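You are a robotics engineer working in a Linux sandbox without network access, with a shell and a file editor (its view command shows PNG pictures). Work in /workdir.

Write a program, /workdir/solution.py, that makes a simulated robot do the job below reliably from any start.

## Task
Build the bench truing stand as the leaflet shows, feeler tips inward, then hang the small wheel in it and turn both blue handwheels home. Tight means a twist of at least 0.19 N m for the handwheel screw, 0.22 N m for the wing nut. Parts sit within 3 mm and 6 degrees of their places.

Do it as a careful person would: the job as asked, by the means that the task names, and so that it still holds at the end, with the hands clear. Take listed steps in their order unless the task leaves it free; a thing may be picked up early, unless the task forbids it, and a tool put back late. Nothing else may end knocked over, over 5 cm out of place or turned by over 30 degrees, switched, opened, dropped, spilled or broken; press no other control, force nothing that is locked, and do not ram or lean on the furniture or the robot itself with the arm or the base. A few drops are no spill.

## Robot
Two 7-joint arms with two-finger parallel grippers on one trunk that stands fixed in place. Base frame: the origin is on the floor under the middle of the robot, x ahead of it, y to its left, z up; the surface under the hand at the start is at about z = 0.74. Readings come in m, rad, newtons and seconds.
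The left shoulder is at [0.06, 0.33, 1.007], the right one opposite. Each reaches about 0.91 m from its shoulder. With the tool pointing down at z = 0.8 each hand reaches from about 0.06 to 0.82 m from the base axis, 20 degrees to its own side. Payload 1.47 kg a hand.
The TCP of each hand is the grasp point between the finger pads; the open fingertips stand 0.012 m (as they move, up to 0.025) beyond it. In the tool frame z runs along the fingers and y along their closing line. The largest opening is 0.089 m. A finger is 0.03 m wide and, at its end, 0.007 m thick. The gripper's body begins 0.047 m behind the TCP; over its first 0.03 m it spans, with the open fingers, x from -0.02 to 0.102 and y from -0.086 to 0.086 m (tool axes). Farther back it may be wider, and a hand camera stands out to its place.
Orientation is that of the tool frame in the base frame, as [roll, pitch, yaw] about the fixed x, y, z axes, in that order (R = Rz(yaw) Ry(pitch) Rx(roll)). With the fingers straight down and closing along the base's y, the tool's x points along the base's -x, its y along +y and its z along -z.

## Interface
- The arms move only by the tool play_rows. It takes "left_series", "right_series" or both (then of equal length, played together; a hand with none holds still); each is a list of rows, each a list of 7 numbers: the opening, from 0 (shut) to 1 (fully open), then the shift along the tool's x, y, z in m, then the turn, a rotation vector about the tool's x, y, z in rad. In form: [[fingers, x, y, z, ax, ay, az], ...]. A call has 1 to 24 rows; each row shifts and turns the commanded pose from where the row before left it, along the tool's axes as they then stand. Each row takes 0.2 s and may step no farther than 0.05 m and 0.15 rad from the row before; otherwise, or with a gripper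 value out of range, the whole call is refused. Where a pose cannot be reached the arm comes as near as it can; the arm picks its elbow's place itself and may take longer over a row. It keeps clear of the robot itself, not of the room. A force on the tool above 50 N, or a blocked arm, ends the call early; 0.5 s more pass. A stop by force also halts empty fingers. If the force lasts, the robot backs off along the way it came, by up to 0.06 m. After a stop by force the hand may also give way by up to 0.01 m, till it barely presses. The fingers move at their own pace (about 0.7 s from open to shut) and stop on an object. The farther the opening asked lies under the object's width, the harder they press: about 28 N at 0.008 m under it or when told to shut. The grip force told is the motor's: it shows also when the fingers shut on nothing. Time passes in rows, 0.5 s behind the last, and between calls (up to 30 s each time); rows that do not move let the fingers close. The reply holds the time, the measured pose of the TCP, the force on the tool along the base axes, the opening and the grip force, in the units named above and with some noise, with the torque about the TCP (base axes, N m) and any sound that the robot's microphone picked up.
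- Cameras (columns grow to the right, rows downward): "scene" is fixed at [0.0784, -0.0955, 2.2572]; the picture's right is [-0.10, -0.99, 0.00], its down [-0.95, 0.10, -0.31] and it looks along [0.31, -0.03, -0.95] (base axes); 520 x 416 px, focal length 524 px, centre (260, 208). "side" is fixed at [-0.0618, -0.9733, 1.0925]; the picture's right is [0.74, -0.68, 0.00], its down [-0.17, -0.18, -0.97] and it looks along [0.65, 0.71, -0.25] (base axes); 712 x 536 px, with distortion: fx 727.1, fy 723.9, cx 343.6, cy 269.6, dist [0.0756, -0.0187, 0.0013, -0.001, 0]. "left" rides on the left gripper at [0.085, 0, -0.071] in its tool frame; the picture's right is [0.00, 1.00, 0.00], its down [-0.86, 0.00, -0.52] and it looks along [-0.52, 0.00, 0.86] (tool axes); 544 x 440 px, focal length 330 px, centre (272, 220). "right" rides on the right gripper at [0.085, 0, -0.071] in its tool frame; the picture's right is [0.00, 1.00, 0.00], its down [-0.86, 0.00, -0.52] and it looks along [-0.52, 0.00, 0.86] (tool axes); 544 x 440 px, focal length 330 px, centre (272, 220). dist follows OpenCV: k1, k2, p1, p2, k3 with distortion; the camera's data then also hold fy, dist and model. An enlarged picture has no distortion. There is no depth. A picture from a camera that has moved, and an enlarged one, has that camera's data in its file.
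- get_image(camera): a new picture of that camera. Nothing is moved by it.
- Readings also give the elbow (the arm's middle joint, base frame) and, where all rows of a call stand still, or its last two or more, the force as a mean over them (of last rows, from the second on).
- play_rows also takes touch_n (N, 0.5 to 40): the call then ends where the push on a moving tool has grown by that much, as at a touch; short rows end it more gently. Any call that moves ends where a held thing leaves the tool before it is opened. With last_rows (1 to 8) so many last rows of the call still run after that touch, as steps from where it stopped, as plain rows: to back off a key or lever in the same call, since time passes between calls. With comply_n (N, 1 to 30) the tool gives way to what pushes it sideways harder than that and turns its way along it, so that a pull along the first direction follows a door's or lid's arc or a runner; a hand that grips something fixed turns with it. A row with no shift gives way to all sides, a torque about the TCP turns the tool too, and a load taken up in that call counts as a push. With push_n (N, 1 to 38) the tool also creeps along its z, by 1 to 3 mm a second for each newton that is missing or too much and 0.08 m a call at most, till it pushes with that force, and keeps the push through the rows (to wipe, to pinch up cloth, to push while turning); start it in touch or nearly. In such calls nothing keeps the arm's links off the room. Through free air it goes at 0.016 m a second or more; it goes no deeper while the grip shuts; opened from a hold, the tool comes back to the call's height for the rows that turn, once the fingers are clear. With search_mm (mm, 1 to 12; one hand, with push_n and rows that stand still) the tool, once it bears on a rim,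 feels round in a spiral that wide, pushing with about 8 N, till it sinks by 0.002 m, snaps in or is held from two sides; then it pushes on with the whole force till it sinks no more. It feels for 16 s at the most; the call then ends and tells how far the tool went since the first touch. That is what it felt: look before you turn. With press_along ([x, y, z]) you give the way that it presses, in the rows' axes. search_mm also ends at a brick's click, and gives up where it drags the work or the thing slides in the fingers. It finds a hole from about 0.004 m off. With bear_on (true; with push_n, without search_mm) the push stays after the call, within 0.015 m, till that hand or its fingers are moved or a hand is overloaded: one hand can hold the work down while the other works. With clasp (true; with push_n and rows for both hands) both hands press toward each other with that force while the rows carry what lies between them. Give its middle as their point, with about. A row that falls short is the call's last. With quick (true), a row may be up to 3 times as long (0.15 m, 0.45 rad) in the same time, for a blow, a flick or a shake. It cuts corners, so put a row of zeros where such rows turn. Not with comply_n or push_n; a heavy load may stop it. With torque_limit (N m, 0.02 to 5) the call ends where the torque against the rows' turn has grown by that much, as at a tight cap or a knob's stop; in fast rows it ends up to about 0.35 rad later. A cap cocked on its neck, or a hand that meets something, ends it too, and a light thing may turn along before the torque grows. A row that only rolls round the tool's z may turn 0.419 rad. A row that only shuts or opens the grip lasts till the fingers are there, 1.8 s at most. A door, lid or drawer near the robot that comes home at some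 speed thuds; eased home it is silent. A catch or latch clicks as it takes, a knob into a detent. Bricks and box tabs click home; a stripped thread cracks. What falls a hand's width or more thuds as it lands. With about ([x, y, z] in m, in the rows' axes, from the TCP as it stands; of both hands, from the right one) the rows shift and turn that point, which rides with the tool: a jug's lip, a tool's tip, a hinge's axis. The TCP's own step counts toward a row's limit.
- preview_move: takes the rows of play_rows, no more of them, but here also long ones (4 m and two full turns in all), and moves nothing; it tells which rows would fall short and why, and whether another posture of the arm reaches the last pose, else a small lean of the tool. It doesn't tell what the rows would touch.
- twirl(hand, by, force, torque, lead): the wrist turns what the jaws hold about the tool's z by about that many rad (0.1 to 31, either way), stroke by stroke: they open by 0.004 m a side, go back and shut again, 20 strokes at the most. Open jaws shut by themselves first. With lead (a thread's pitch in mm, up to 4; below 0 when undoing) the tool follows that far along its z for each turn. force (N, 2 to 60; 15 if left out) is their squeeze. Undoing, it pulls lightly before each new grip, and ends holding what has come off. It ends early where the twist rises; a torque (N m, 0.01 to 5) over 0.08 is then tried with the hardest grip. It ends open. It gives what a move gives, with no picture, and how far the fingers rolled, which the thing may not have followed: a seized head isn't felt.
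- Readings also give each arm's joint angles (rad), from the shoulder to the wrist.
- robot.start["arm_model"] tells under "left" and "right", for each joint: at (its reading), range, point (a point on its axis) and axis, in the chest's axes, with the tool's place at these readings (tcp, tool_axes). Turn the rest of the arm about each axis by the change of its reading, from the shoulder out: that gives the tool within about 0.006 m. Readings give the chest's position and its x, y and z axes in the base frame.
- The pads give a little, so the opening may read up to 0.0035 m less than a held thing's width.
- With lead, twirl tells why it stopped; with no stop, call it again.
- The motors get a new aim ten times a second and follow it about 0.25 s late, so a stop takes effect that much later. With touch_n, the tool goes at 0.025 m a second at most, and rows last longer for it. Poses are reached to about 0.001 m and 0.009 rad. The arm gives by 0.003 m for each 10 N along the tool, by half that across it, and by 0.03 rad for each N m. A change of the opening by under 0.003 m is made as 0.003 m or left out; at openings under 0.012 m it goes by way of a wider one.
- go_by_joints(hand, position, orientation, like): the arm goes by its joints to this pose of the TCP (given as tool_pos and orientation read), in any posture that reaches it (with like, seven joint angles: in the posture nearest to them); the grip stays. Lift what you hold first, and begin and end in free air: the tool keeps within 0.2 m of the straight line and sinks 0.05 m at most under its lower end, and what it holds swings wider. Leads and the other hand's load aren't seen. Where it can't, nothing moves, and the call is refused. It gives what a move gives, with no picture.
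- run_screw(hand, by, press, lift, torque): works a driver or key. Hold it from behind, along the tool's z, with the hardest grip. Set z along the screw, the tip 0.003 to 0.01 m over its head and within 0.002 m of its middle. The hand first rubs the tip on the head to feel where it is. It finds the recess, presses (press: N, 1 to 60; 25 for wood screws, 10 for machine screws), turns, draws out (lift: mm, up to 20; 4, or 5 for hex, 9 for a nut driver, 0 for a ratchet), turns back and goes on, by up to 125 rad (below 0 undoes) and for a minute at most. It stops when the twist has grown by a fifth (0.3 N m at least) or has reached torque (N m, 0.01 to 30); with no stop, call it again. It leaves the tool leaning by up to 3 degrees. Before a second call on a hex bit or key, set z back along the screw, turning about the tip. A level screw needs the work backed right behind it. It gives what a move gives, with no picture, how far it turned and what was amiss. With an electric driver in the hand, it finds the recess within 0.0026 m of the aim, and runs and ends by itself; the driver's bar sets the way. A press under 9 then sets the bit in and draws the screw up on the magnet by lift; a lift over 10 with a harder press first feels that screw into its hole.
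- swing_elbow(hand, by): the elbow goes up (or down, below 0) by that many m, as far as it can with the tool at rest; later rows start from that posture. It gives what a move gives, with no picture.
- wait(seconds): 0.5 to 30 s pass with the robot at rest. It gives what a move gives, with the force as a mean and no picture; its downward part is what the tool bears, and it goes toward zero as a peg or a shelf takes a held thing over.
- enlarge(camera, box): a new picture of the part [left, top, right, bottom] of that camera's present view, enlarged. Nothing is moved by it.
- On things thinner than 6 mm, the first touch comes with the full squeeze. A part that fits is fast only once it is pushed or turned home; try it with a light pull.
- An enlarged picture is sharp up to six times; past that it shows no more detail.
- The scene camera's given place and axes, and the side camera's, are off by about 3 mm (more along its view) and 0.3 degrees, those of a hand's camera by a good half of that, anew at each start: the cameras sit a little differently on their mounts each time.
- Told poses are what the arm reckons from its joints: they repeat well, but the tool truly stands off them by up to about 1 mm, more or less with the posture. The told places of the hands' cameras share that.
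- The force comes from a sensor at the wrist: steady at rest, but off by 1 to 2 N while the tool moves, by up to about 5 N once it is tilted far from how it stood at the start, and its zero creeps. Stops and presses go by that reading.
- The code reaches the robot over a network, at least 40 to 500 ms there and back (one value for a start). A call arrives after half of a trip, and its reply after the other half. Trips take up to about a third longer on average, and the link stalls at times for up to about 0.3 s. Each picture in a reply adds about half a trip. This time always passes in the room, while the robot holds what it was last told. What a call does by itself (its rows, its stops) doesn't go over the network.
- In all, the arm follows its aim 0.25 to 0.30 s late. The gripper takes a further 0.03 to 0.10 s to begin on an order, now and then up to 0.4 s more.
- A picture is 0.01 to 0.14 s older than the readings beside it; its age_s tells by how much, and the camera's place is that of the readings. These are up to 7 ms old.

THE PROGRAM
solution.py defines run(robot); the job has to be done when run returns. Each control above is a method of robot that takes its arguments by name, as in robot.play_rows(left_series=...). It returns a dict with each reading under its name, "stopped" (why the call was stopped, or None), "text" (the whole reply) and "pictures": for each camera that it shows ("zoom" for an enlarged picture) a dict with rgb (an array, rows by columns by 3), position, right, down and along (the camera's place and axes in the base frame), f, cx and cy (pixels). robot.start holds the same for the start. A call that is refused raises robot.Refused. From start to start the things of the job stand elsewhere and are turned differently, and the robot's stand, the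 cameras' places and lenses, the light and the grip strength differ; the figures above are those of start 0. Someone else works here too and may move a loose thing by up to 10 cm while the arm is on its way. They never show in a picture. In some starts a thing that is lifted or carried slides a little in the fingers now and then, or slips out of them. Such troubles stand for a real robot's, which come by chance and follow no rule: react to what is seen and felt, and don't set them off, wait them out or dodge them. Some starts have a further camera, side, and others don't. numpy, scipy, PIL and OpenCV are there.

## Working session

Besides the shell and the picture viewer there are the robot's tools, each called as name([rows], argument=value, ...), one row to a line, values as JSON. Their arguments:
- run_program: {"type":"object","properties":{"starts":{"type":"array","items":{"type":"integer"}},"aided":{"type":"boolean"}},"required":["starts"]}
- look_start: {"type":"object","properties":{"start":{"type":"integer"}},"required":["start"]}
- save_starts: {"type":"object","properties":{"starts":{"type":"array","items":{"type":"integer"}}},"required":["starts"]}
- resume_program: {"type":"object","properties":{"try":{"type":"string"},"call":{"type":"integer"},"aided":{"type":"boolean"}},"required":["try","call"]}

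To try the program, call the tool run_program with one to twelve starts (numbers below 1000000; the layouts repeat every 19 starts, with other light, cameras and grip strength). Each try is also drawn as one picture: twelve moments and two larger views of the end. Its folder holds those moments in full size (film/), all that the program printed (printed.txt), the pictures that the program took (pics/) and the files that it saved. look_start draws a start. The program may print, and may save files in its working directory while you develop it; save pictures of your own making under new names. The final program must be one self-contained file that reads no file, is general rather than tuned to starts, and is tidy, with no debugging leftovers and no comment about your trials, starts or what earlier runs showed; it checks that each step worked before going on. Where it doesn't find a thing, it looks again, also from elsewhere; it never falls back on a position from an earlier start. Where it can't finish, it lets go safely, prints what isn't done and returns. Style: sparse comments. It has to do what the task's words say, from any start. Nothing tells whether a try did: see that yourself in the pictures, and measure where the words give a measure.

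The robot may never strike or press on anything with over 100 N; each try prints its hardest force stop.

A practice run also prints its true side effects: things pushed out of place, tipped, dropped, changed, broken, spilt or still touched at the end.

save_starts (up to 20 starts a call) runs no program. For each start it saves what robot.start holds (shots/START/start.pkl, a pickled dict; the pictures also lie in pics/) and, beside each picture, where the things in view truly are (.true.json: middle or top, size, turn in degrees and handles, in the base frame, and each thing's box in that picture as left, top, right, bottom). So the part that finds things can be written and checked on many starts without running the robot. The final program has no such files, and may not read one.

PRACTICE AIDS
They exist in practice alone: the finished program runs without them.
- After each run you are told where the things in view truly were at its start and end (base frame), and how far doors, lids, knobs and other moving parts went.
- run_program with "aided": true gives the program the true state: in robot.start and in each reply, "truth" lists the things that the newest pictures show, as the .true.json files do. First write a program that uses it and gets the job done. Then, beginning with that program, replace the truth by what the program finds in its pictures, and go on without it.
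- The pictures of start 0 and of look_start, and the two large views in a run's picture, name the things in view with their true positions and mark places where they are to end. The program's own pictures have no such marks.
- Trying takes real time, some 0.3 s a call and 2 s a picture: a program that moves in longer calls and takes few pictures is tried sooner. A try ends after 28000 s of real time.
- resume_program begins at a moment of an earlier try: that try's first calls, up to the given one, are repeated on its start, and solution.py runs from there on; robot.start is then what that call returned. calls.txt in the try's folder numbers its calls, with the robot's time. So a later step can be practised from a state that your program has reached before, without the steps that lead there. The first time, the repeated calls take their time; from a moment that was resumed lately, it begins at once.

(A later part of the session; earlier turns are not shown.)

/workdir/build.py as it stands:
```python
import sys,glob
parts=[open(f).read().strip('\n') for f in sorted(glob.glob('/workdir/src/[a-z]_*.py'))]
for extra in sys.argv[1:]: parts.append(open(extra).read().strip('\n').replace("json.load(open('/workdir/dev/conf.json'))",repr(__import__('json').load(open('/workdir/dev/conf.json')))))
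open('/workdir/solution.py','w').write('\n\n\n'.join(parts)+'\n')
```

```bash
cd /workdir && cat src/i_job.py
```

```text
# ---------------------------------------------------------------- looking round

UNSEEN = np.array([block(150, 1200, -1200, 1200, 0, 970), block(560, 1200, -1200, 1200, 0, 1020),
                   block(720, 1200, -1200, 1200, 0, 2000)])
ROUNDS = [[((400, -500), (400, -480)), ((470, 30), (490, 0)), ((520, 270), (580, 290)), ((410, 420), (410, 390)),
           ((540, -200), (600, -240)), ((420, -270), (400, -290)), ((560, -450), (620, -460))],
          [((480, -580), (520, -480)), ((450, -100), (480, -260)), ((560, -320), (700, -330)),
           ((450, 160), (480, 330)), ((520, 520), (580, 440))]]
PATCHES = [np.array((x, y, TABLE)) for x in (340, 500, 640) for y in range(-540, 541, 180)]


class Scouting:
    """Moves the arms about the bench and finds things with their cameras."""

    def __init__(self, robot):
        readings = dict(robot.start)
        self.arms = [Arm(robot, side, readings) for side in ('left', 'right')]
        self.bench = Bench()
        self.sides = deque([(10, 110), (10, -110), (-170, 0), (-50, 0)])

    def other(self, arm):
        return self.arms[arm is self.arms[0]]

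    def obstacles(self, arm):
        return np.concatenate([self.bench.hull(*(a.held for a in self.arms)), self.other(arm).hull])

    def steer(self, arm, goal, gap=None):
        try:
            arm.travel(goal, self.obstacles(arm), gap)
        except Bumped as bump:
            self.bench.bumps += bump.boxes
            raise

    def park(self, arm):
        if not arm.parked:
            self.steer(arm, arm.berth)
            arm.parked = True

    def go(self, arm, goal, gap=None):
        self.park(self.other(arm))
        arm.parked = False
        self.steer(arm, goal, gap)

    def overview(self, stations):
        """Pictures of the bench from high above, each with the arm that took it."""
        pictures = []
        for eye, target in stations:
            arm, eye = self.arms[eye[1] < 0], np.r_[eye, 1200.0]
            arm = self.other(arm) if arm.held else arm
            goal = aimed(eye, (*target, TABLE), eye - arm.chain.shoulder)
            try:
                if self.bench.all(BASE) and self.bench.all(LEAFLET):
                    self.go(arm, goal, WIDEST)
                else:
                    arm.travel(goal, np.concatenate([UNSEEN, self.other(arm).hull]), WIDEST)
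            except Trouble:
                continue
            pictures.append((arm, arm.picture()))
        return pictures

    def seat_cameras(self, views):
        mounts = adjust(self.bench.things, views, {arm.side: MOUNT for arm in self.arms})
        for arm in self.arms:
            arm.mount = mounts[arm.side]

    def take_stock(self):
        bench, pictures = self.bench, [(arm, arm.lens) for arm in self.arms]
        for stations in ROUNDS:
            pictures += self.overview(stations)
            for arm in self.arms:
                arm.white, arm.mount = white_of([p for a, p in pictures if a is arm]), MOUNT
            views = [arm.view(p) for arm, p in pictures]
            self.seat_cameras(views)
            bench.find_large(views)
            views = [arm.view(p) for arm, p in pictures]
            self.seat_cameras(views)
            bench.find_rest(views)
            bench.find_back(views)
            missing = [kind.name for kind, count in KIT.items() if len(bench.all(kind)) < count]
            note('stock', missing, bench.back, [(t.kind.name[:3], *t.middle.round().astype(int).tolist()) for t in bench.things])
            if not missing:
                return
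        if not bench.all(BASE):
            raise Trouble('the base is nowhere to be seen')

    def spy(self, point, radius, sides):
        """Brings a camera over a point, from one side after another; gives each time the arm that carries it."""
        for aside in sides:
            arms = sorted(self.arms, key=lambda a: norm(a.chain.shoulder - point) + 150 * a.parked)
            for rise, arm in itertools.product((0, 90, 180), arms):
                eye = point + (*aside, min(270 + 1.6 * radius, 450) + rise)
                goal = aimed(eye, point, eye - arm.chain.shoulder)[None]
                if not arm.held and arm.reaches(goal) and arm.clearance(goal, WIDEST, self.bench.hull())[0] > 25:
                    try:
                        self.go(arm, goal[0], WIDEST)
                    except Trouble:
                        continue
                    yield arm
                    break

    def relocate(self, arm, thing):
        """Looks closely at where the thing should be; tells whether it is there."""
        kind, bench = thing.kind, self.bench
        view = arm.look(thing.middle, kind.shape.radius + 12)

        def fitted(guess):
            if kind is FEELER:
                guess = tip_turned(bench.refine(kind, guess, [view], thing)[1], view)
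            return bench.refine(kind, in_phase(kind, guess, [view], bench.shapes(thing)), [view], thing)

        support, T = fitted(thing.pose)
        note('relocate', kind.name, support, (kind.nearest(T, thing.pose) - thing.pose)[:3, 3], np.degrees(apart(kind.nearest(T, thing.pose), thing.pose)[1]),
             show=(view, [(kind.shape, T)]))
        if support < kind.seen + 0.13:
            for U in bench.search(kind, [view], thing, around=thing.middle, span=kind.shape.radius, least=0.25):
                if kind is FEELER and U[2, 2] > 0.9:
                    U = min((U @ spin for spin in spins(4)), key=lambda V: apart(V, thing.pose)[1])
                support, T = max((support, T), fitted(U), key=lambda c: c[0])
            note('searched', support, (T - thing.pose)[:3, 3], show=(view, [(kind.shape, T)]))
        if support > kind.seen:
            thing.pose = T if kind.round else kind.nearest(T, thing.pose)
        return support > kind.seen

    def review(self, stations):
        """Looks over the bench again, and searches for whatever is no longer where it was."""
        bench, views = self.bench, [arm.view(p) for arm, p in self.overview(stations)]
        if bench.bumps:
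            bench.find_leaflet(views)
        for thing in [t for t in bench.things if views and t.seat is None and t.kind in KIT and t.kind is not LEAFLET]:
            kind = thing.kind
            if thing in [arm.held for arm in self.arms] or thing.known and kind.shape.radius < 38:
                continue
            support, T = bench.refine(kind, thing.pose, views, thing) if thing.known else (0.0, None)
            found = bench.search(kind, views, thing, least=max(support + 0.08, kind.seen))
            found += [T] * bool(support > kind.seen and not kind.alike(T, thing.pose, 3, 0.03))
            note('review', kind.name, support, [apply(T, kind.shape.middle).round() for T in found])
            if found:
                bench.place(thing, found[0])

    def search_near(self, thing, point, sides):
        kind, bench, views, low = thing.kind, self.bench, [], np.r_[point[:2], TABLE + 10]
        self.sides.rotate()
        for arm in itertools.islice(self.spy(low, kind.shape.radius, self.sides), sides):
            views.append(arm.look(low, 125 + kind.shape.radius))
            found = (kind is not WASHER and bench.search(kind, views, thing)
                     or bench.search(kind, views[-1:], thing, around=point, span=130))
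            note('seek', kind.name, point.round(), [(apply(T, kind.shape.middle).round(), T[2, :3]) for T in found], show=(views[-1], [(kind.shape, T) for T in found]))
            if found:
                return bench.place(thing, found[0])

    def seek(self, thing):
        """Finds a thing that is not where it was thought to be, looking farther and farther afield."""
        last = thing.middle
        steps = [partial(self.search_near, thing, last, 4), *(partial(self.review, stations) for stations in ROUNDS)]
        if thing.at_home:
            steps.insert(0, steps.pop(1))
        if thing.kind.shape.radius < 45:
            steps += [partial(self.search_near, thing, p, 1) for p in sorted(PATCHES, key=lambda p: norm(p - last))]
        for step in steps:
            step()
            if thing.known:
                return
        raise Trouble(f'the {thing.kind.name} is nowhere to be seen')


# ---------------------------------------------------------------- handling

STAND_SEEN = 0.25


class Handling(Scouting):
    """Takes things and sets them down."""

    def pick(self, thing, take):
        """Takes the thing and lifts it; False if it turns out to lie otherwise than planned for."""
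        arm, grip, kind = take.arm, take.grip, thing.kind
        before, rolled = kind.plain(thing.pose), kind.rolled(thing.pose)
        self.go(arm, take.hover, grip.width + grip.slack)
        thing.known = self.relocate(arm, thing)
        after = kind.nearest(kind.plain(thing.pose), before)
        tool, fixed = after @ inv(before) @ take.tool, self.bench.hull(thing)
        as_planned = kind.alike(after, before, 8, 0.2) and not (grip.cornered and kind.rolled(thing.pose) > rolled)
        if not thing.known or not as_planned or arm.clearance(tool[None], arm.opening, fixed)[0] < 0:
            return False
        if arm.touch(moved(tool, (grip.depth + 6) * unit(take.back)), 6, 5):
            note('blocked early', (arm.pose - tool)[:3, 3])
            return self.miss(thing, take)
        arm.settle(arm.aim, 0.6)
        low = 0 < bottom(tool @ hand_hull(grip.width)) - apply(thing.pose, kind.shape.corners)[:, 2].min() < 1.8
        if not arm.touch(tool, 4):
            arm.settle(tool)
        elif apart(arm.pose, tool)[0] > 2:
            note('blocked', (arm.pose - tool)[:3, 3])
            return self.miss(thing, take)
        grounded = low and kind is not BAR and arm.touch(moved(tool, -6 * Z), 2, 0.8)
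        if grounded:  # the fingertips come forward as they close; unless they bear down they ride up on a washer
            raised = moved(arm.aim, (tip(grip.width) - tip(arm.gap) - (1.5 if kind is WASHER else 0.3)) * Z)
            arm.play([raised] * 3, np.maximum([arm.opening, grip.width + 3.5, grip.width], 12.5))
        arm.set_gap(max(grip.width - (16 if kind is NUT else 10), 0))
        note('gripped', kind.name, arm.gap, (arm.pose - tool)[:3, 3], arm.force)
        if not -min(4, 0.7 * grip.width) < arm.gap - grip.width < 2.5:
            if kind is NUT and grounded and grip.width - 4 > arm.gap > 12:
                self.tow(thing, take)
            return self.miss(thing, take)
        if kind is FEELER and thing.pose[2, 2] > 0.9 and not self.see_tip(arm, thing):
            thing.pose = thing.pose @ turn(Z, PI)
            return self.miss(thing, take)
        thing.missed = []
        arm.take(thing)
        arm.grip[1, 3] = inv(grip.pose)[1, 3]
        arm.move(moved(arm.aim, kind.lift * Z), 10)
        return True

    def miss(self, thing, take):
        """Backs off from a thing that is not as the fingers sought it."""
        arm, grip = take.arm, take.grip
        thing.missed.append((grip.width, grip.depth))
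        if thing.kind is FEELER and thing.pose[2, 2] > 0.9 and len(thing.missed) % 2 == 0:
            thing.pose = thing.pose @ turn(Z, PI / 2)
        arm.set_gap(grip.width + grip.slack)
        arm.move(take.hover, 15)
        return False

    def tow(self, thing, take):
        """Slides a thing that is badly caught to where more grips reach it."""
        arm, gap = take.arm, take.grip.width + take.grip.slack
        for way in ways_out(self.bench, thing)[:6] if arm.gap > arm.opening + 1 else ():
            path = np.array([*glide(arm.aim, moved(arm.aim, way), np.linspace(0, 1, 6)), moved(take.hover, way)])
            if arm.clearance(displaced(path, 5 * Z), gap, self.bench.hull(thing)).min() > 0 and arm.reaches(path):
                note('tow', way)
                start = arm.pose
                arm.play(arm.line(moved(arm.aim, way + Z), 5))
                way = (arm.pose - start)[:3, 3] * (1, 1, 0)
                thing.pose, take.tool = moved(thing.pose, way), moved(take.tool, way)
                return

    def drag(self, thing):
        """Draws a thing that cannot be gripped where it lies into the open; False if there is no way to."""
        for stance, way, behind in drags(self.arms, self.bench, thing):
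            arm, tool = stance.arm, stance.tool
            try:
                self.go(arm, stance.hover, 0)
            except Trouble:
                continue
            arm.touch(moved(tool, 20 * unit(stance.back)), 6, 5)
            arm.settle(arm.aim)
            met = arm.touch(tool if behind else moved(tool, -6 * Z), 2.5, 1.5)
            note('drag', behind, met, way, (arm.pose - tool)[:3, 3])
            if behind and not met:
                arm.touch(moved(tool, way + 4 * unit(way)), 6, 4)
            elif apart(arm.pose, tool)[0] < 12:
                arm.play(arm.line(moved(arm.aim, way), 3), push=-4 * Z)
            arm.move(moved(arm.aim, stance.back), 12)
            thing.pose, thing.missed, thing.known = moved(thing.pose, way), [], False
            return True
        return False

    def see_tip(self, arm, thing):
        """Tells by its red face whether the gripped feeler's tip points as thought."""
        view = arm.look(apply(thing.pose, 50 * Z), 30)
        side = np.sign(apply(inv(thing.pose), view.eye)[0])
        spots = view.project(apply(thing.pose, [[(side * 4.8, y, 61) for y in (-1, 0, 1)]]))
        red, green, _ = sample(view.image, spots).mean((0, 1)) + 6
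        note('tip', side, red / green, show=(view, [(FEELER.shape, thing.pose)]))
        return (red > 1.4 * green) != (side > 0)

    def see_held(self, arm, view):
        """Sees how the held thing sits in the fingers; it may have slid or swung."""
        thing, kind, radius = arm.held, arm.held.kind, arm.held.kind.shape.radius
        others, pads = self.bench.shapes(thing), view.tool @ shift(z=tip(arm.gap) - 6)
        T, parts = in_phase(kind, view.tool @ arm.grip, [view], others), [(kind.shape, np.eye(4))]

        def fitted(U, spread, axes, favour):
            U, support = fit(parts, U, [view], spread, others, (3, 2, 1.2, 0.8, 0.5, 0.4), axes)
            filled = fill(kind.shape, U, T, view) if kind.shape.colour in VIVID else 0
            if kind is NUT and arm.gap < 6:  # seen edge-on, it shows too few edges to go by
                aside = (U - T)[:3, 3] @ pads[:3, 0]
                return favour + 0.2 * support + 3 * filled - 0.15 * ramp(abs(aside + 0.5), 1, 2.2), U
            holes = 2.5 * borne_out(kind.shape, U, view, kind.shape.rim) if kind in (UPRIGHT, BAR) else 0
            return favour + support + 0.5 * (filled + holes), U

        slips = scatter((4, 0, 4), np.clip(45 / radius, 0.3, 0.7) * np.array((0.4, 1, 0.15)))
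        slips[:, :3, 3] -= dice.uniform(0, min(radius, SLIDE), (len(slips), 1)) * pads[2, :3] * (1, 0, 1)
        swung = shortlist(parts, T, pads @ slips @ inv(pads) @ T, view, others, np.clip(radius / 60, 0.5, 1.5), 10)
        plumb = frame(pads[:3, 3], -Z, np.cross(pads[:3, 1], -Z))
        fits = [fitted(T, (1.5, 0.5, 0.2, 0.006, 0.006, 0.015), pads, 0.15),
< truncated lines 287-434 >
..., 0):
            before = bench.base.pose @ seat @ inv(arm.grip)
            axis = bench.base.pose[:3, :3] @ site.axis
            self.go(arm, moved(before, (height + 6.5 + spare) * axis))
            point = apply(arm.pose @ arm.grip, site.focus)
            view = arm.look(point, site.span)
            self.see_held(arm, view)
            if self.see_stand(view, point) < STAND_SEEN:
                self.review(ROUNDS[0][1:5])
            tool = bench.base.pose @ seat @ inv(arm.grip)
            note('aim', (tool - before)[:3, 3], show=(view, bench.shapes()))
            if arm.clearance(moved(tool, 4 * axis)[None], arm.gap + 4, bench.hull(arm.held))[0] < -1.5:
                break
            if not spare and not arm.parked and np.all(np.less(apart(before, tool), (5, 0.06))):
                arm.move(moved(tool, height * axis), 10)
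                arm.settle(moved(tool, height * axis), 0.3)
                return tool
        raise Trouble(f'the {site.kind.name} cannot be lined up with its place')

    def insert(self, site, arm, seat):
        """Lines the held thing up and slides it in as far as it goes."""
        def left():
            return np.dot((arm.pose - tool)[:3, 3], axis)

        def push():
            arm.touch(moved(arm.aim, -(left() + site.beyond) * axis), 3, 1.5)

        for _ in range(1 if site.kind is WASHER else 3):  # a washer that stops short has swung round in the fingers
            tool = self.line_up(site, arm, seat, site.entry + 2.5)
            axis = self.bench.base.pose[:3, :3] @ site.axis
            push()
            note('in', left(), (arm.pose - tool)[:3, 3], arm.force)
            if left() > site.entry - 4 and site.kind is SCREW:
                arm.probe(-axis)
                push()
                note('probed', left(), (arm.pose - tool)[:3, 3], arm.force)
            elif left() > site.entry - 4:
                arm.feel(-axis, 5, 4)
                note('felt', left(), (arm.pose - tool)[:3, 3], arm.force)
            if 2.5 < left() < site.entry - 4 and site.kind is not WASHER:
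                arm.wiggle(-axis, (tool @ arm.grip)[:3, 3], 0.04)
                push()
                note('wiggled', left(), (arm.pose - tool)[:3, 3], arm.force)
            if left() < site.short:
                return
            if arm.touch(moved(arm.aim, (site.entry + 6 - left()) * axis), 12, 4):
                raise Stuck(f'the {site.kind.name} is jammed')
        raise Trouble(f'the {site.kind.name} does not go in')

    def start_nut(self, site, arm, seat):
        """Sets the held nut on its stud and gives it a first half turn; gives the tool's pose at the stud's top."""
        for attempt in range(5):
            tool = self.line_up(site, arm, seat, 3.5)
            arm.touch(moved(tool, -5 * Z), 2.5, 1.0)
            if attempt and (tool - arm.pose)[2, 3] < 1.2:
                arm.feel(-Z, 4)
            came = arm.roll(PI, 0.2, push=-4 * Z, torque_limit=0.15)[0]
            note('started', (arm.pose - tool)[:3, 3], arm.force, arm.twist)
            if (tool - arm.pose)[2, 3] > 1.0 and came > PI - 0.1 and arm.holds_back(Z):
                return tool
            arm.roll(-came)
            if arm.holds_back(Z):
                raise Stuck('the wing nut is on its thread')
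            arm.move(moved(arm.aim, 6 * Z), 2)
        raise Trouble('the wing nut does not take the thread')

    def regrip(self, arm, start, stroke):
        """Lets go, rolls back to the start of the stroke and takes hold again; gives the idle twist."""
        grip, clear = arm.held.kind.grips[0], arm.held.kind.thread.clear
        gap, high = grip.width + grip.slack, start @ shift(z=-clear)
        arm.play([arm.aim, *([arm.aim @ shift(z=-clear / 2), arm.aim @ shift(z=-clear)] if clear else [])], gap)
        arm.aim = arm.abreast(arm.aim, start[:3, 2])
        idle, path = arm.twist, arm.line(high @ turn(Z, stroke))
        path += [high @ turn(Z, a) for a in np.linspace(stroke, 0, int(stroke / 0.41) + 2)[1:]]
        path += [high, start @ shift(z=-clear / 2), start, start, start] if clear else [start, start]
        if arm.play(path, [gap] * (len(path) - 1) + [max(grip.width - 14, 0)]) or not -3 < arm.gap - grip.width < 3:
            raise Trouble(f'the {arm.held.kind.name} is not where it was')
        return idle

    def run_home(self, arm, top, stroke, roll, idle=0.0):
        """Turns the held thing, which is on its thread, till it is tight.

        `top` is the tool's pose at the thread's beginning and a stroke's start, `roll` how far it has come from that.
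        """
        thread, axis = arm.held.kind.thread, top[:3, 2]
        start, taken, snug = pose(arm.pose[:3, 3], top[:3, :3]), arm.pose, 0
        for _ in range(90):
            if roll > stroke - 0.04:
                chord = (arm.pose - taken)[:3, 3]
                pivot = (taken - top)[:3, 3] + (chord + np.cross(axis, chord) / np.tan(stroke / 2)) / 2
                off = np.clip(pivot @ top[:3, :2], -2.5, 2.5) - (start - top)[:3, 3] @ top[:3, :2]
                start = start @ shift(*np.clip(off, -1, 1))
                roll, idle, taken = 0.0, self.regrip(arm, start, stroke), arm.pose
            left = thread.travel - (start - top)[:3, 3] @ axis
            near, begun = left < 1.5 + thread.lead * stroke / (2 * PI), left < thread.travel - 2
            if snug:
                came, stopped = arm.roll(0.05, 0.03)
            elif begun:
                came, stopped = arm.roll(stroke - roll, 0.15 if near else 0.4, thread.lead, torque_limit=0.13)
            else:
                came, stopped = arm.roll(stroke - roll, 0.22, push=4 * axis, torque_limit=0.13)
            roll += came
            start = moved(start, thread.lead * came / (2 * PI) * axis) if begun else arm.abreast(start, axis)
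            note('stroke', roll, left, (inv(start) @ arm.pose)[:3, 3], arm.force @ start[:3, :3], '%.3f' % (arm.twist - idle), arm.gap, bool(stopped))
            if arm.twist - idle > thread.twist and left < 3.5:
                return
            if arm.twist - idle > thread.twist or left < -4:
                break
            snug = 3 if stopped or arm.twist - idle > 0.12 else max(snug - 1, 0)
        raise Trouble(f'the {arm.held.kind.name} does not come tight')

    def see_mounted(self, arm, site):
        """Gives the pose in which the site's thing is seen, or None if it is not at its seat."""
        bench, thing, kind, seat = self.bench, site.thing, site.kind, site.thing.seat
        thing.pose, thing.seat, thing.known = bench.base.pose @ seat, None, True
        point = thing.middle if kind.thread else apply(thing.pose, site.focus) + 10 * Z
        view = arm.look(point, site.span)
        self.see_stand(view, point)
        thing.pose, thing.seat, others = bench.base.pose @ seat, seat, bench.shapes(thing)
        guesses, spread, axes = [thing.pose], (3, 3, 3, 0.03, 0.03, 0.1), None
        if kind.thread:
            spread, axes = (0.7, 0.7, 3, 0.06, 0.06, 0.1), thing.pose @ shift(z=kind.thread.pivot)
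            motions = scatter((0.7, 0.7, 6), (0.12, 0.12, 0)) @ dice.choice(spins(98), 4000)
            loose = axes @ motions @ inv(axes) @ thing.pose
            guesses += shortlist([(kind.shape, np.eye(4))], thing.pose, loose, view, others, 0.6, 12)
        T, support = fit_kind(kind, guesses, [view], spread, others, (3, 2, 1.3, 0.9, 0.6), axes)
        off = apply(T, kind.shape.middle) - thing.middle
        aside = max(norm(np.cross(off, unit(thing.middle - view.eye))), 0.4 * norm(off))
        shown = coverage(kind.shape, T, [view], [open_part(view, (), kind.shape.colour)]) * bool(kind.thread)
        note('mounted', support, aside, shown, (T - thing.pose)[:3, 3], np.degrees(angle(T[:3, 2], thing.pose[:3, 2])), show=(view, others + [(kind.shape, T)]))
        return T if shown > 0.5 or support > site.seen and aside < site.play else None

    def lose(self, site, T=None):
        """Counts the site's thing as loose again, at the pose T if it has been seen there."""
        thing, site.thing = site.thing, None
        thing.seat, thing.known, thing.pose = None, T is not None, thing.pose if T is None else T
        raise Trouble(f'the {site.kind.name} is not at its place')

    def check_washer(self, arm, site):
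        """Makes sure that it lies round its stud; from one side alone it might as well be leaning on it."""
        thing, bench = site.thing, self.bench
        low = self.see_mounted(arm, site) is not None
        arm = next(self.spy(thing.middle - 20 * Z, 0, ((-20, 0), (-60, 0))), arm)
        T = self.see_mounted(arm, site)
        if T is None or not low:
            leaning = thing.pose @ spins(12) @ shift(4, 0, 10) @ turn(Y, rad(55))
            T, support = fit_kind(WASHER, leaning if T is None else [T], [arm.look(thing.middle, site.span)],
                                  (3, 3, 1, 0.2, 0.2, 0.1), bench.shapes(thing), (3, 2, 1.3, 0.9, 0.6))
            note('leaning', support, (T - thing.pose)[:3, 3], T[:3, 2])
            self.lose(site, T if support > 0.3 else None)
        off = np.clip((T - thing.pose)[:3, 3], -0.8, 0.8) * (1, 1, 0)
        thing.seat = moved(thing.seat, off @ bench.base.pose[:3, :3])

    def tighten(self, site):
        """Takes hold of a thing that is on its thread or in its bore, and turns it home."""
        thing, kind, bench, grip = site.thing, site.kind, self.bench, site.kind.grips[0]
        spin = min((Spin(arm, kind, bench.base.pose @ site.seat, bench.hull(thing)) for arm in self.arms),
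                   key=lambda s: s.least + dice.uniform(0, self.whim))
        if not np.isfinite(spin.least):
            raise Trouble(f'no hand has room to turn the {kind.name}')
        arm, stance = spin.arm, spin.stance()
        note('spin', arm.side, spin.least, spin.stroke)
        self.go(arm, stance.hover, grip.width + grip.slack)
        T = self.see_mounted(arm, site)
        if T is None:
            self.lose(site)
        top = frame((bench.base.pose @ site.seat @ grip.pose)[:3, 3], stance.tool[:3, 2], stance.tool[:3, 0])
        sunk = np.clip((T @ grip.pose - top)[:3, 3] @ top[:3, 2], -5, kind.thread.travel)
        roll = rotvec(inv(top) @ T @ grip.pose)[2] % PI * (kind is NUT)
        straight = top @ turn(Z, roll) @ shift(z=sunk)
        sag = np.cross(top[:3, 2], (T @ grip.pose)[:3, 2])
        tool = turned(straight, sag * (kind is SCREW and norm(sag) > 0.04), apply(T, kind.thread.pivot * Z))
        arm.move(tool @ shift(z=-14), 12)
        arm.settle(arm.aim)
        if not arm.touch(tool, 4):
            arm.settle(tool)
        idle = arm.twist
        arm.set_gap(max(grip.width - 14, 0))
        note('gripped', arm.gap, sunk, roll, (inv(tool) @ arm.pose)[:3, 3], arm.force @ top[:3, :3], arm.twist - idle, arm.joints)
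        if not -3 < arm.gap - grip.width < 3:
            raise Trouble(f'the {kind.name} is not between the fingers')
        arm.take(thing)
        arm.move(straight, 5)
        self.run_home(arm, top, spin.stroke, roll, idle)
        self.leave_tight(site, stance)

    def leave_tight(self, site, stance):
        held = inv(self.bench.base.pose) @ stance.arm.pose @ stance.arm.grip
        self.release(stance)
        site.thing.seat = frame(site.seat[:3, 3] - site.kind.thread.travel * site.axis, site.seat[:3, 2], held[:3, 0])
        self.bench.move_stand(self.bench.base.pose)
        site.done = True

    def mount(self, site):
        stance, bench, kind = self.fetch(site), self.bench, site.kind
        arm, thing = stance.arm, stance.arm.held
        seat = kind.nearest(inv(bench.base.pose) @ stance.tool @ inv(stance.grip.pose),
                            inv(bench.base.pose) @ stance.tool @ arm.grip)
        try:
            if kind is NUT:
                top = self.start_nut(site, arm, seat)
                site.thing, thing.seat = thing, moved(seat, -6 * Z)
                self.run_home(arm, top, PI, PI)
                return self.leave_tight(site, stance)
            self.insert(site, arm, seat)
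        except Stuck:
            note('stuck', arm.force)
        except Slipped:
            if site.thing or norm((thing.pose - bench.base.pose @ seat)[:3, 3]) > site.entry + 12:
                raise
        self.release(stance)
        site.thing, thing.seat = thing, moved(seat, -site.drop * Z)
        if kind.thread:
            return self.tighten(site)
        if kind is WASHER:
            self.check_washer(arm, site)
        elif self.see_mounted(arm, site) is None:
            self.lose(site)
        site.done = True

    def recover(self):
        """Empties the hands after a step has gone wrong."""
        for arm in self.arms:
            if apart(arm.aim, arm.pose)[0] > 3:
                arm.move(arm.pose, 10)
            if arm.held and arm.held.seat is None:
                self.put_aside(arm)
            elif arm.held or arm.gap < 10:
                arm.held = None
                arm.set_gap(arm.gap + 11)

    def advance(self, site):
        self.recover()
        if self.bench.bumps:
            self.review(ROUNDS[0])
        if not site.thing:
            self.mount(site)
        elif site.kind.thread:
            self.tighten(site)
        else:
            self.lose(site)
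        self.bench.bumps = []

    def work(self):
        if not self.bench.things:
            self.take_stock()
        for site in self.sites:
            if not site.done:
                checkpoint(self, site)
            self.failures = 0
            while not site.done:
                try:
                    self.advance(site)
                except (Trouble, ValueError) as trouble:
                    note('TROUBLE', trouble if isinstance(trouble, Trouble) else traceback.format_exc())
                    checkpoint(self, 'trouble')
                    self.failures += 1
                    if self.failures == TRIES:
                        raise Trouble(trouble)
                    print(f'Trying again: {trouble}.')

    def withdraw(self):
        """Ends with empty hands, clear of the work."""
        for arm in sorted(self.arms, key=lambda a: a.parked):
            with suppress(Trouble):
                self.recover()
            with suppress(Trouble):
                if arm.held:
                    arm.touch(moved(arm.aim, (TABLE - arm.aim[2, 3]) * Z), 3, 5)
                    self.release(Stance(arm, Grip(arm.grip, arm.gap, 0, 0, False, 12), arm.aim, HOVER * Z))
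            with suppress(Trouble):
                self.park(arm)


def run(robot):
    job = Job(robot)
    try:
        job.work()
    except Trouble as trouble:
        print(f'Stopped: {trouble}.')
    finally:
        job.withdraw()
    undone = Counter(site.kind.name for site in job.sites if not site.done)
    print('Not done: ' + ', '.join(f'{n} x {name}' for name, n in undone.items()) if undone else
          'The stand is built, the wheel hangs in it and both handwheels are home.')
```

```bash
cd /workdir && echo '{"state":"048_start145/state_8_523.pkl","until":9,"cap":8}' > dev/conf.json && python3 build.py dev/rec.py && ls runs | tail -5
```

```text
048_start146
048_start149
048_start151
048_start165
048_start184
```

resume_program(try="048_start145", call=523, aided=true)

```text
start 145: the program ran to its end; ended at 1081 s after 34 calls; force stops 1, the hardest at 50 N; side effects: none; picture: runs/049_start145/film.png
truly, at the start (base frame, m): stand base middle [0.559, 0.017, 0.762], turned -90.0 degrees; stand upright middle [0.664, -0.213, 0.823], turned 2.0 degrees; stand upright middle [0.603, 0.256, 0.823], turned -10.0 degrees; stud washer middle [0.715, -0.317, 0.759], turned -90.0 degrees; stud washer middle [0.66, -0.317, 0.759], turned -90.0 degrees; stud washer middle [0.605, -0.317, 0.759], turned -90.0 degrees; gauge bar middle [0.434, -0.448, 0.751], turned -13.0 degrees; rim feeler middle [0.541, -0.373, 0.785], turned 0.0 degrees; rim feeler middle [0.541, -0.317, 0.785], turned 0.0 degrees; small spoked wheel middle [0.628, 0.468, 0.858], turned -152.0 degrees; wing nut middle [0.692, -0.44, 0.748], turned 43.0 degrees; wing nut middle [0.812, -0.34, 0.748], turned -85.0 degrees; wing nut middle [0.6, -0.273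, 0.748], turned -149.0 degrees; handwheel screw middle [0.435, -0.271, 0.773], turned 151.0 degrees; handwheel screw middle [0.445, 0.282, 0.773], turned -16.0 degrees; screw cradle middle [0.431, -0.276, 0.758], turned -126.0 degrees
truly, at the end (base frame, m): stand base middle [0.559, 0.017, 0.762], turned -90.0 degrees; stand upright middle [0.619, -0.093, 0.849], turned 87.0 degrees; stand upright middle [0.619, 0.126, 0.849], turned -91.0 degrees; stud washer middle [0.479, 0.017, 0.773], turned 164.0 degrees; stud washer middle [0.617, -0.133, 0.773], turned 40.0 degrees; stud washer middle [0.619, 0.166, 0.773], turned 45.0 degrees; gauge bar middle [0.517, 0.017, 0.777], turned -90.0 degrees; rim feeler middle [0.49, -0.376, 0.785], turned -1.0 degrees; rim feeler middle [0.491, -0.32, 0.785], turned -1.0 degrees; small spoked wheel middle [0.628, 0.468, 0.858], turned -152.0 degrees; wing nut middle [0.618, -0.133, 0.785], turned 112.0 degrees; wing nut middle [0.889, -0.287, 0.747], turned -87.0 degrees; wing nut middle [0.62, 0.167, 0.785], turned 101.0 degrees; handwheel screw middle [0.435, -0.271, 0.773], turned 151.0 degrees; handwheel screw middle [0.445, 0.282, 0.773], turned -16.0 degrees; wing nut board middle [0.579, -0.35, 0.754], turned -91.0 degrees
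Trying again: no hand can bring the wing nut to its place.
Trying again: no hand can bring the wing nut to its place.
Trying again: no hand can bring the wing nut to its place.
Trying again: no hand can bring the wing nut to its place.
Trying again: no hand can bring the wing nut to its place.
Trying again: no hand can bring the wing nut to its place.
Trying again: no hand can bring the wing nut to its place.
Trying again: no hand can bring the wing nut to its place.
CAPPED
```

```bash
cd /workdir && cp dev/final_047.py solution.py; ./lg 049:145 500 700 170; sed -n 285,345p src/i_job.py
```

```text
523 resumed 997.30 997.30; === site 8; 
533 drag False True (-55 0 0) (-3.1 -1.2 -4.4); 
535 back off 20 (0 0 1) 0.09; 
541 seek wing nut (830 -290 747) [(((891 -288 747)), ((0 0.8 -0.5)))]; TROUBLE no hand can bring the wing nut to its place; === site trouble; 
543 seek wing nut (891 -288 747) [(((891 -288 747)), ((0 0.8 -0.5)))]; TROUBLE no hand can bring the wing nut to its place; === site trouble; 
545 seek wing nut (891 -288 747) [(((891 -288 747)), ((0 0.8 -0.5)))]; TROUBLE no hand can bring the wing nut to its place; === site trouble; 
547 seek wing nut (891 -288 747) [(((891 -288 747)), ((0 0.8 -0.5)))]; TROUBLE no hand can bring the wing nut to its place; === site trouble; 
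549 seek wing nut (891 -288 747) [(((891 -288 747)), ((0 0.8 -0.5)))]; TROUBLE no hand can bring the wing nut to its place; === site trouble; 
551 seek wing nut (891 -288 747) [(((891 -288 747)), ((0 0.8 -0.5)))]; TROUBLE no hand can bring the wing nut to its place; === site trouble; 
553 seek wing nut (891 -288 747) [(((891 -288 747)), ((0 0.8 -0.5)))]; TROUBLE no hand can bring the wing nut to its place; === site trouble; 
555 seek wing nut (891 -288 747) [(((891 -288 747)), ((0 0.8 -0.5)))]; TROUBLE no hand can bring the wing nut to its place; === site trouble; 
557 seek wing nut (891 -288 747) [(((891 -288 747)), ((0 0.8 -0.5)))]; TROUBLE no hand can bring the wing nut to its place; === site trouble; 
        plumb = frame(pads[:3, 3], -Z, np.cross(pads[:3, 1], -Z))
        fits = [fitted(T, (1.5, 0.5, 0.2, 0.006, 0.006, 0.015), pads, 0.15),
                *(fitted(moved(T, -d * Z), (0.7, 0.5, 2, 0.02, 0.02, 0.02), plumb, 0.07)
                  for d in np.arange(0, min(radius, SLIDE) + 1, 3.6)),
                *(fitted(U, (2, 0.5, 2, 0.03, 0.05, 0.03), pads, 0) for U in (T, *swung))]
        U = max(fits, key=lambda c: c[0])[1]
        fits += [fitted(moved(U, d * unit(U[:3, 3] - view.eye)), (3, 0.5, 3, 0.03, 0.05, 0.03), pads, 0)
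                 for d in (-4, 0, 4)]
        thing.pose = kind.nearest(max(fits, key=lambda c: c[0])[1], view.tool @ arm.grip)
        change = inv(pads) @ thing.pose @ inv(view.tool @ arm.grip) @ pads
        note('held', fits[0][0], max(c[0] for c in fits[1:]), change[:3, 3], np.degrees(rotvec(change)))
        arm.grip = inv(view.tool) @ thing.pose

    def see_stand(self, view, point):
        """Fits the base and what is mounted on it to a close view; gives how well they fit."""
        bench, mounted = self.bench, [t for t in self.bench.things if t.seat is not None]
        parts = [(BASE.shape, np.eye(4)), *POST_SHAPES, *((t.kind.shape, t.seat) for t in mounted)]
        B = level(*bench.base.pose[:2, 3], TABLE, yaw_of(bench.base.pose[:3, 0]))
        others = bench.shapes(bench.base, *mounted)

        def fitted(T, reaches):
            return fit(parts, level(*T[:2, 3], TABLE, yaw_of(T[:3, 0])), [view], (2, 2, 0.7, 0.001, 0.001, 0.004),
                       others, reaches, pose(point))

        shoved = pose(point) @ scatter((20, 20, 0), (0, 0, 0.08)) @ pose(-point) @ B
        tries = [fitted(T, (3, 2, 1.2, 0.8)) for T in (B, *shortlist(parts, B, shoved, view, others, 1.0, 6))]
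        T = max(tries, key=lambda c: c[1] - 0.07 * ramp(norm(apply(c[0] @ inv(B), point) - point), 1, 8))[0]
        T, support = fitted(T, (1.5, 1.2, 0.8, 0.6, 0.5, 0.4))
        note('stand', support, apply(T @ inv(B), point) - point, np.degrees(rotvec(T @ inv(B)))[2])
        if support > STAND_SEEN:
            bench.move_stand(T)
        return support

    def release(self, stance):
        arm = stance.arm
        if arm.held:
            arm.held.pose, arm.held = arm.pose @ arm.grip, None
        arm.set_gap(stance.grip.width + stance.grip.slack)
        arm.play(arm.line(moved(arm.aim, stance.back), 12))

    def set_down(self, thing, put, place):
        arm, kind = put.arm, thing.kind
        self.go(arm, moved(put.tool, kind.lift * Z))
        view = arm.look(apply(arm.pose @ arm.grip, kind.shape.middle), kind.shape.radius + 25)
        self.see_held(arm, view)
        wanted = put.tool @ inv(put.grip.pose)
        wanted = kind.nearest(wanted, put.tool @ arm.grip)

        def posed(share):
            tool = turned(put.tool, share * rotvec(wanted @ inv(put.tool @ arm.grip)), put.tool[:3, 3])
            T = tool @ arm.grip
            drop = apply(wanted, kind.shape.corners)[:, 2].min() - apply(T, kind.shape.corners)[:, 2].min()
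            return moved(tool, np.r_[(apply(wanted, kind.centre) - apply(T, kind.centre))[:2], drop])

        tools = np.array([posed(share) for share in (1, 0.7, 0.4, 0)])
        free = arm.clearance(tools, arm.gap + put.grip.slack, self.bench.hull(thing))
        tool = tools[np.argmax(np.minimum(free, -0.5))]
        if place[2, 3] < TABLE + 15 if kind is FEELER else kind.stored and kind.alike(place, thing.home, 3, 0.1):
            arm.settle(moved(tool, kind.lift * Z))
            if arm.touch(moved(tool, 4 * Z), 2.5, 3):
                arm.feel(-Z, 4, 4)
```

```bash
cd /workdir && cat src/h_plan.py; sed -n 440,520p src/c_parts.py 2>/dev/null | head -5; grep -n "NUT = " -A14 src/c_parts.py; grep -n "SPOT" -B1 -A4 src/c_parts.py
```

```text
# ---------------------------------------------------------------- choosing grips

HOVER = 48.0
SLIDE = 22.0  # how far a thing may have slid down between the pads unseen


class Stance:
    """A way to hold a thing somewhere: the tool's pose, and the shift by which the open hand leaves it."""

    def __init__(self, arm, grip, tool, back):
        self.arm, self.grip, self.tool, self.back = arm, grip, tool, back

    @property
    def hover(self):
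        return moved(self.tool, self.back)


def displaced(tools, d):
    tools = tools.copy()
    tools[:, :3, 3] += d
    return tools


def rate(arm, tools, hulls, fixed, way, hover):
    """The cost of each tool pose, from which the hand also has to go by `way`, and the better way to back off."""
    cost, back = np.full(len(tools), np.inf), -tools[:, :3, 2]
    wrist = tools[:, :3, 3] + 247 * back

    def free(*offsets):
        return np.min([room(displaced(tools[i], d)[:, None] @ hulls[i], fixed, 15.0).min(1) for d in offsets], 0)

    i = np.flatnonzero((wrist[:, 2] > TABLE + 60) & (np.linalg.norm(wrist - arm.chain.shoulder, axis=1) < 780))
    i = i[free(0) > 0.2]
    Q, strain, points = arm.chain.solve(tools[i])
    strain += 2 * ramp(np.abs(Q[:, 6]), 1.9, 2.8) + np.where(room(link_hull(points), fixed, 15.0).min(1) > 4, 0, np.inf)
    cost[i] = 2 * strain + 1 - back[i, 2]
    i = i[np.isfinite(strain) & (np.abs(Q[:, 6]) < arm.chain.limits[6, 1] - 0.2)]
    cost[np.setdiff1d(np.arange(len(tools)), i)] = np.inf
    along, above = (free(*(3 * Z + s * hover * d for s in (0.25, 0.6, 1))) for d in (back[i], Z))
    back[i[above > along + 3]] = Z
    least = np.minimum(np.maximum(along, above), free(3 * Z + way / 2, 3 * Z + way))
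    cost[i] += np.where(least > 1, 4 * ramp(least, 12, 1) ** 2 + 3 * ramp(free(3 * Z), 3, 0.5), np.inf)
    for d in hover * back[i], way:
        cost[i] += arm.chain.solve(displaced(tools[i], d))[1]
    return cost, hover * back


class Options:
    """For each of some poses of a thing and each grip in `use`, the best stance of one arm and its cost."""

    def __init__(self, arm, kind, poses, fixed, way, use=True, sway=0.0, grips=None):
        self.arm, self.grips = arm, grips or kind.grips
        tilts = sway * np.array((0, -0.7, 0.7, -1, 1) if sway else (0,))
        held = np.array([[turned(g.pose, t * g.pose[:3, 1], kind.centre) @ inv(g.pose) for g in self.grips]
                         for t in tilts])
        twins = kind.twins[:2] if kind.hangs and abs(poses[0][2, 2]) < 0.5 else kind.twins
        placed = (np.array(poses)[:, None] @ twins)[:, :, None, None] @ held
        low = (placed[..., 2, :3] @ kind.shape.corners.T).min(-1) + placed[..., 2, 3]
        placed[..., 2, 3] += low[:, :, :1] - low
        self.tools = (placed @ np.array([g.pose for g in self.grips])).reshape(len(poses), -1, len(self.grips), 4, 4)
        hulls = np.array([hand_hull(g.width + g.slack) for g in self.grips])
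        self.all, self.back = np.full(self.tools.shape[:3], np.inf), np.zeros((*self.tools.shape[:3], 3))
        n, k, g = np.nonzero(np.broadcast_to(use, self.all.shape) & (self.tools[..., 2, 2] < 0.1))
        cost, self.back[n, k, g] = rate(arm, self.tools[n, k, g], hulls[g], fixed, way, kind.lift)
        self.all[n, k, g] = cost + 3 * np.abs(tilts)[k % len(tilts)] + np.array([g.cost / 2 for g in self.grips])[g]

    @property
    def cost(self):
        return self.all.min(1)

    def stance(self, n, g):
        k = self.all[n, :, g].argmin()
        return Stance(self.arm, self.grips[g], self.tools[n, k, g], self.back[n, k, g])


class Spin:
    """The best strokes by which an arm can turn a thing home from the pose T."""

    def __init__(self, arm, kind, T, fixed):
        self.arm, self.grips, grip = arm, kind.grips, kind.grips[0]
        tools = T @ grip.pose @ np.array(spins(36))
        Q, strain, points = arm.chain.solve(tools)
        strain += sum(arm.chain.solve(tools @ shift(z=z))[1] for z in (-HOVER, kind.thread.travel)) / 4
        free = np.min([arm.clearance(tools @ shift(z=z), grip.width + grip.slack, fixed, points=points)
                       for z in (-15 - SLIDE, -15, 0, kind.thread.travel)], 0)
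        best = np.inf, 0, 0
        for steps in kind.thread.strokes:
            swept = (np.arange(36)[:, None] + np.arange(-1, steps + 2)) % 36
            roll, least = np.abs(np.unwrap(Q[swept, 6])).max(1), free[swept].min(1)
            cost = 2 * strain + ramp(roll, 1.8, 3) + 4 * ramp(least, 12, 1) ** 2 + 40 / steps - 2
            cost[(roll > arm.chain.limits[6, 1] - 0.05) | (least < 0.5)] = np.inf
            best = min(best, (cost.min(), cost.argmin(), steps))
        self.tool, self.stroke, self.least = tools[best[1]], best[2] * PI / 18, best[0]
        self.cost = np.array([[self.least if g.mounts else np.inf for g in kind.grips]])

    def stance(self, _=0, g=0):
        return Stance(self.arm, self.grips[g], self.tool, -HOVER * self.tool[:3, 2])


def rest_places(bench, thing, rests):
    """Poses in which the thing can be set down for another grip."""
    kind, B, fixed = thing.kind, bench.base.pose, bench.hull(thing)
    places = []
    if kind is FEELER:
        places += [tray.pose @ level(x, y, 10, k * PI / 2)
                   for tray in bench.all(TRAY) for x, y in CUPS for k in range(4)]
    if kind is WASHER:
        places += [bar.pose @ shift(x, 80, 21.3) for bar in bench.all(BAR) for x in (-35, 35)]
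    spots = [(s * u, v, 20) for s in (-1, 1) for u, v in ((70, -68), (145, -68), (105, -20), (148, -12))]
    for spot, rest, yaw in itertools.product(spots, rests, np.arange(12) * PI / 6):
        places.append(B @ level(*spot, yaw) @ rest)
    roomy = room(displaced(np.array(places or [B]), 12 * Z)[:, None] @ kind.hull, fixed).min(1) > 6
    return [thing.home] * bool(kind.stored) + [T for T, ok in zip(places, roomy) if ok]


def ways_out(bench, thing):
    """Shifts that take a thing into the open and toward the robot, the most promising first."""
    kind, T, fixed, top = thing.kind, thing.pose, bench.hull(thing), thing.top
    hull, low = T @ kind.hull, apply(T, kind.shape.corners)[:, 2].min()
    wedged, ways = min(room(displaced(hull, 2 * Z), fixed).min(), 0.5) - 0.5, []
    for way in np.c_[np.vstack([circle(25, 12), circle(55, 12)]), np.zeros(24)]:
        inward = np.all(np.abs((top + way)[:2] - (480, 0)) <= np.maximum(np.abs(top[:2] - (480, 0)) + 1, (180, 480)))
        if inward and min(room(displaced(hull, s * way + 2 * Z), fixed).min() for s in (0.15, 0.4, 0.7, 1)) > wedged:
            floor = bench.ground(np.r_[(top + way)[:2], low + 2], thing)
            space = displaced(np.array([*hull, pose(top) @ block(-35, 35, -35, 35, 60, 200)]), way + (floor - low) * Z)
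            free = room(space, fixed[peaks(fixed) > floor + 2], 30.0).min()
            ways.append((free - 0.15 * max(abs(top[0] + way[0] - 430), 110) + dice.normal(0, 2), way))
    return [way for _, way in sorted(ways, key=lambda c: -c[0])]


def drags(arms, bench, thing):
    """Ways to draw a thing out with the shut fingers: stance, shift, and whether they get behind it or only on top."""
    corners, hull = apply(thing.pose, thing.kind.shape.corners), thing.pose @ thing.kind.hull
    foot, top = np.r_[thing.top[:2], corners[:, 2].min() + 2.5], thing.top
    ways = ways_out(bench, thing) if top[2] - foot[2] < 58 else []
    for way, behind in [(way, True) for way in ways[:8] if top[2] > foot[2] + 2] + [(way, False) for way in ways]:
        rear = np.max((foot - corners) @ unit(way))
        spots = [pose(foot - (rear + d) * unit(way)) for d in (2, 8, 14, 20)] if behind else [pose(top)]
        both = [Options(arm, SPOT, spots, bench.hull(thing), way) for arm in arms]
        for options in both if behind else ():
            i = np.nonzero(np.isfinite(options.all))
            free = [room(displaced(options.tools[i], s * options.back[i])[:, None] @ hand_hull(0), hull).min(1)
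                    for s in (0, 0.2, 0.4)]
            square = np.abs(options.tools[i][:, :3, :2].transpose(0, 2, 1) @ unit(way) * (0.9, 1)).max(1)
            options.all[i] += np.where(np.min(free, 0) > 1.5, 0.6 * free[0] - 6 * square, np.inf)
        options = min(both, key=lambda o: o.cost.min())
        if np.isfinite(options.cost.min()):
            yield options.stance(*np.unravel_index(options.cost.argmin(), options.cost.shape)), way, behind


def plan(arms, bench, thing, ends, whim):
    """The next carry toward the cheapest end: how to take the thing, and where to rest it if it cannot go there yet.

    `ends` holds the cost of finishing with each arm and grip.
    """
    kind, fixed, lift = thing.kind, bench.hull(thing), thing.kind.lift * Z
    takes = [Options(arm, kind, [kind.plain(thing.pose)], fixed, lift) for arm in arms]
    missed = [thing.missed.count((g.width, g.depth)) for g in kind.grips]
    doubt = 3 * np.square(missed) + 5 * kind.rolled(thing.pose) * np.array([g.cornered for g in kind.grips])
    start, onward = np.array([o.cost[0] for o in takes]) + doubt + dice.uniform(0, whim, ends.shape), ends
    best = np.isfinite(start) & (start <= np.sort(start, None)[:12].max())
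    plain = np.array([g.cost < 0.5 or kind is not NUT for g in kind.grips])
    places, detour = rest_places(bench, thing, kind.parks), 5 if kind is NUT else 12
    for rests in range(2 * bool(places)):
        if (start + onward).min() < detour + 3 + (detour + 7) * rests:
            break
        picks = [Options(arm, kind, places, fixed, lift, np.isfinite(c)).cost + c for arm, c in zip(arms, onward)]
        worth = np.min(picks, (0, 2)) + detour
        if not np.isfinite(worth).any():
            break
        useful = [T for T, w in zip(places, worth) if np.isfinite(w)]
        puts = [Options(arm, kind, useful, fixed, lift, b | plain, kind.sway) for arm, b in zip(arms, best)]
        through = np.array([o.cost for o in puts]) + worth[np.isfinite(worth), None]
        onward = np.minimum(ends, through.min(1))
    a, g = np.unravel_index((start + onward).argmin(), start.shape)
    if not np.isfinite(start[a, g] + onward[a, g]):
        return None
    if onward[a, g] == ends[a, g]:
        return takes[a].stance(0, g), None, None
    n = through[a, :, g].argmin()
    return takes[a].stance(0, g), puts[a].stance(n, g), useful[n]
144:NUT = Kind('wing nut', [
145-    rod(7.8, 0, 11, 'brass'), mark(circle(4.7, 12), 0, 'brass', facing=-1), mark(circle(4.7, 12), 11, 'brass'),
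146-    *(prism(WING * (s, 1), -1.57, 1.57, 'brass', ALONG_Y) for s in (1, -1))], 1.5,
147-    ups=(Y, tilted(Y, X, 15), tilted(Y, -X, 15), Z, tilted(Y, -Z, 32)), parks=(Z, Y), seen=0.27,
148-    hull=[block(-7.8, 7.8, -7.8, 7.8, 0, 11), *(spins(2) @ turn(Y, rad(38)) @ block(-3, 7, -1.6, 1.6, 6.3, 28))],
149-    twins=spins(2), centre=(0, 0, 8), sway=0.42, thread=Thread(1.25, 10.8, 0.33, (18,), 11, 0),
150-    grips=grips((0, 0, 17), Y, -Z, 3.1, 3.5, slack=11)
151-    + grips((0, 0, 21), X, -Y, 39.6, 6.9, mounts=False, slack=11)
152-    + grips((0, 0, 21), X, -Y, 39.4, 6.9, leans=(-5, 5, -10, 10, -15, 15), cost=0.5, mounts=False, slack=11)
153-    + grips((0, 0, 17.4), X, -Y, 39.6, 6.9, (0, -10, -20, -30), cost=1, mounts=False, slack=8, edge=9)
154-    + grips((0, 0, 17.4), X, -Y, 39.6, 6.9, (10, 20, 30), cost=1, mounts=False, slack=8, edge=11.5)
155-    + grips((0, 0, 10.8), Z, -Y, 21.6, 6.9, leans=(0, -7, 7, -15, 15), cost=1, mounts=False, slack=9)
156-    + grips((0, 0, 5.5), Z, -Y, 11, -3, leans=(0, -10, 10), cost=7, mounts=False, slack=8)
157-    + sum((grips((s * 3.9, 0, 11.9), tilted(s * X, Z, 38), -Y, 34.4, 6.9, (0, -10, 10, -20, 20, -30, 30), cost=2,
158-                 mounts=False, slack=9, edge=6) for s in (1, -1)), [])
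190-
191:SPOT = Kind('spot', [rod(1, -1, 0, 'any', n=4)], 5, twins=spins(12),
192-            grips=grips((0, 0, 0), Y, -Z, 0, 0, slack=0)
193-            + grips((0, 0, 0), Y, -Z, 0, 0, (20, 40, 55, 70), slack=0, edge=15.3))
194-
195-KIT = {BASE: 1, LEAFLET: 1, TRAY: 1, UPRIGHT: 2, BAR: 1, WASHER: 3, NUT: 3, FEELER: 2, WHEEL: 1, SCREW: 2}
```

```bash
cd /workdir && echo '{"state":"048_start145/state_7_307.pkl","until":9,"cap":6}' > dev/conf.json && python3 build.py dev/rec.py
```

```text
(no output)
```

resume_program(try="048_start145", call=307, aided=true)

```text
start 145: the program ran to its end; ended at 1151 s after 299 calls; force stops 1, the hardest at 50 N; side effects: none; picture: runs/050_start145/film.png
truly, at the start (base frame, m): stand base middle [0.559, 0.017, 0.762], turned -90.0 degrees; stand upright middle [0.664, -0.213, 0.823], turned 2.0 degrees; stand upright middle [0.603, 0.256, 0.823], turned -10.0 degrees; stud washer middle [0.715, -0.317, 0.759], turned -90.0 degrees; stud washer middle [0.66, -0.317, 0.759], turned -90.0 degrees; stud washer middle [0.605, -0.317, 0.759], turned -90.0 degrees; gauge bar middle [0.434, -0.448, 0.751], turned -13.0 degrees; rim feeler middle [0.541, -0.373, 0.785], turned 0.0 degrees; rim feeler middle [0.541, -0.317, 0.785], turned 0.0 degrees; small spoked wheel middle [0.628, 0.468, 0.858], turned -152.0 degrees; wing nut middle [0.692, -0.44, 0.748], turned 43.0 degrees; wing nut middle [0.812, -0.34, 0.748], turned -85.0 degrees; wing nut middle [0.6, -0.273, 0.748], turned -149.0 degrees; handwheel screw middle [0.435, -0.271, 0.773], turned 151.0 degrees; handwheel screw middle [0.445, 0.282, 0.773], turned -16.0 degrees; screw cradle middle [0.431, -0.276, 0.758], turned -126.0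 degrees
truly, at the end (base frame, m): stand base middle [0.559, 0.017, 0.762], turned -90.0 degrees; stand upright middle [0.618, -0.094, 0.849], turned 86.0 degrees; stand upright middle [0.619, 0.126, 0.849], turned -91.0 degrees; stud washer middle [0.479, 0.017, 0.773], turned 163.0 degrees; stud washer middle [0.617, -0.133, 0.773], turned 40.0 degrees; stud washer middle [0.619, 0.166, 0.773], turned 45.0 degrees; gauge bar middle [0.517, 0.017, 0.777], turned -90.0 degrees; rim feeler middle [0.542, -0.373, 0.785], turned 0.0 degrees; rim feeler middle [0.542, -0.317, 0.785], turned 0.0 degrees; small spoked wheel middle [0.628, 0.468, 0.858], turned -152.0 degrees; wing nut middle [0.479, 0.017, 0.785], turned 22.0 degrees; wing nut middle [0.618, -0.134, 0.785], turned -143.0 degrees; wing nut middle [0.62, 0.166, 0.785], turned 101.0 degrees; handwheel screw middle [0.435, -0.271, 0.773], turned 151.0 degrees; handwheel screw middle [0.445, 0.282, 0.773], turned -16.0 degrees; screw cradle middle [0.449, 0.288, 0.758], turned 66.0 degrees
Trying again: the wing nut cannot be taken.
```

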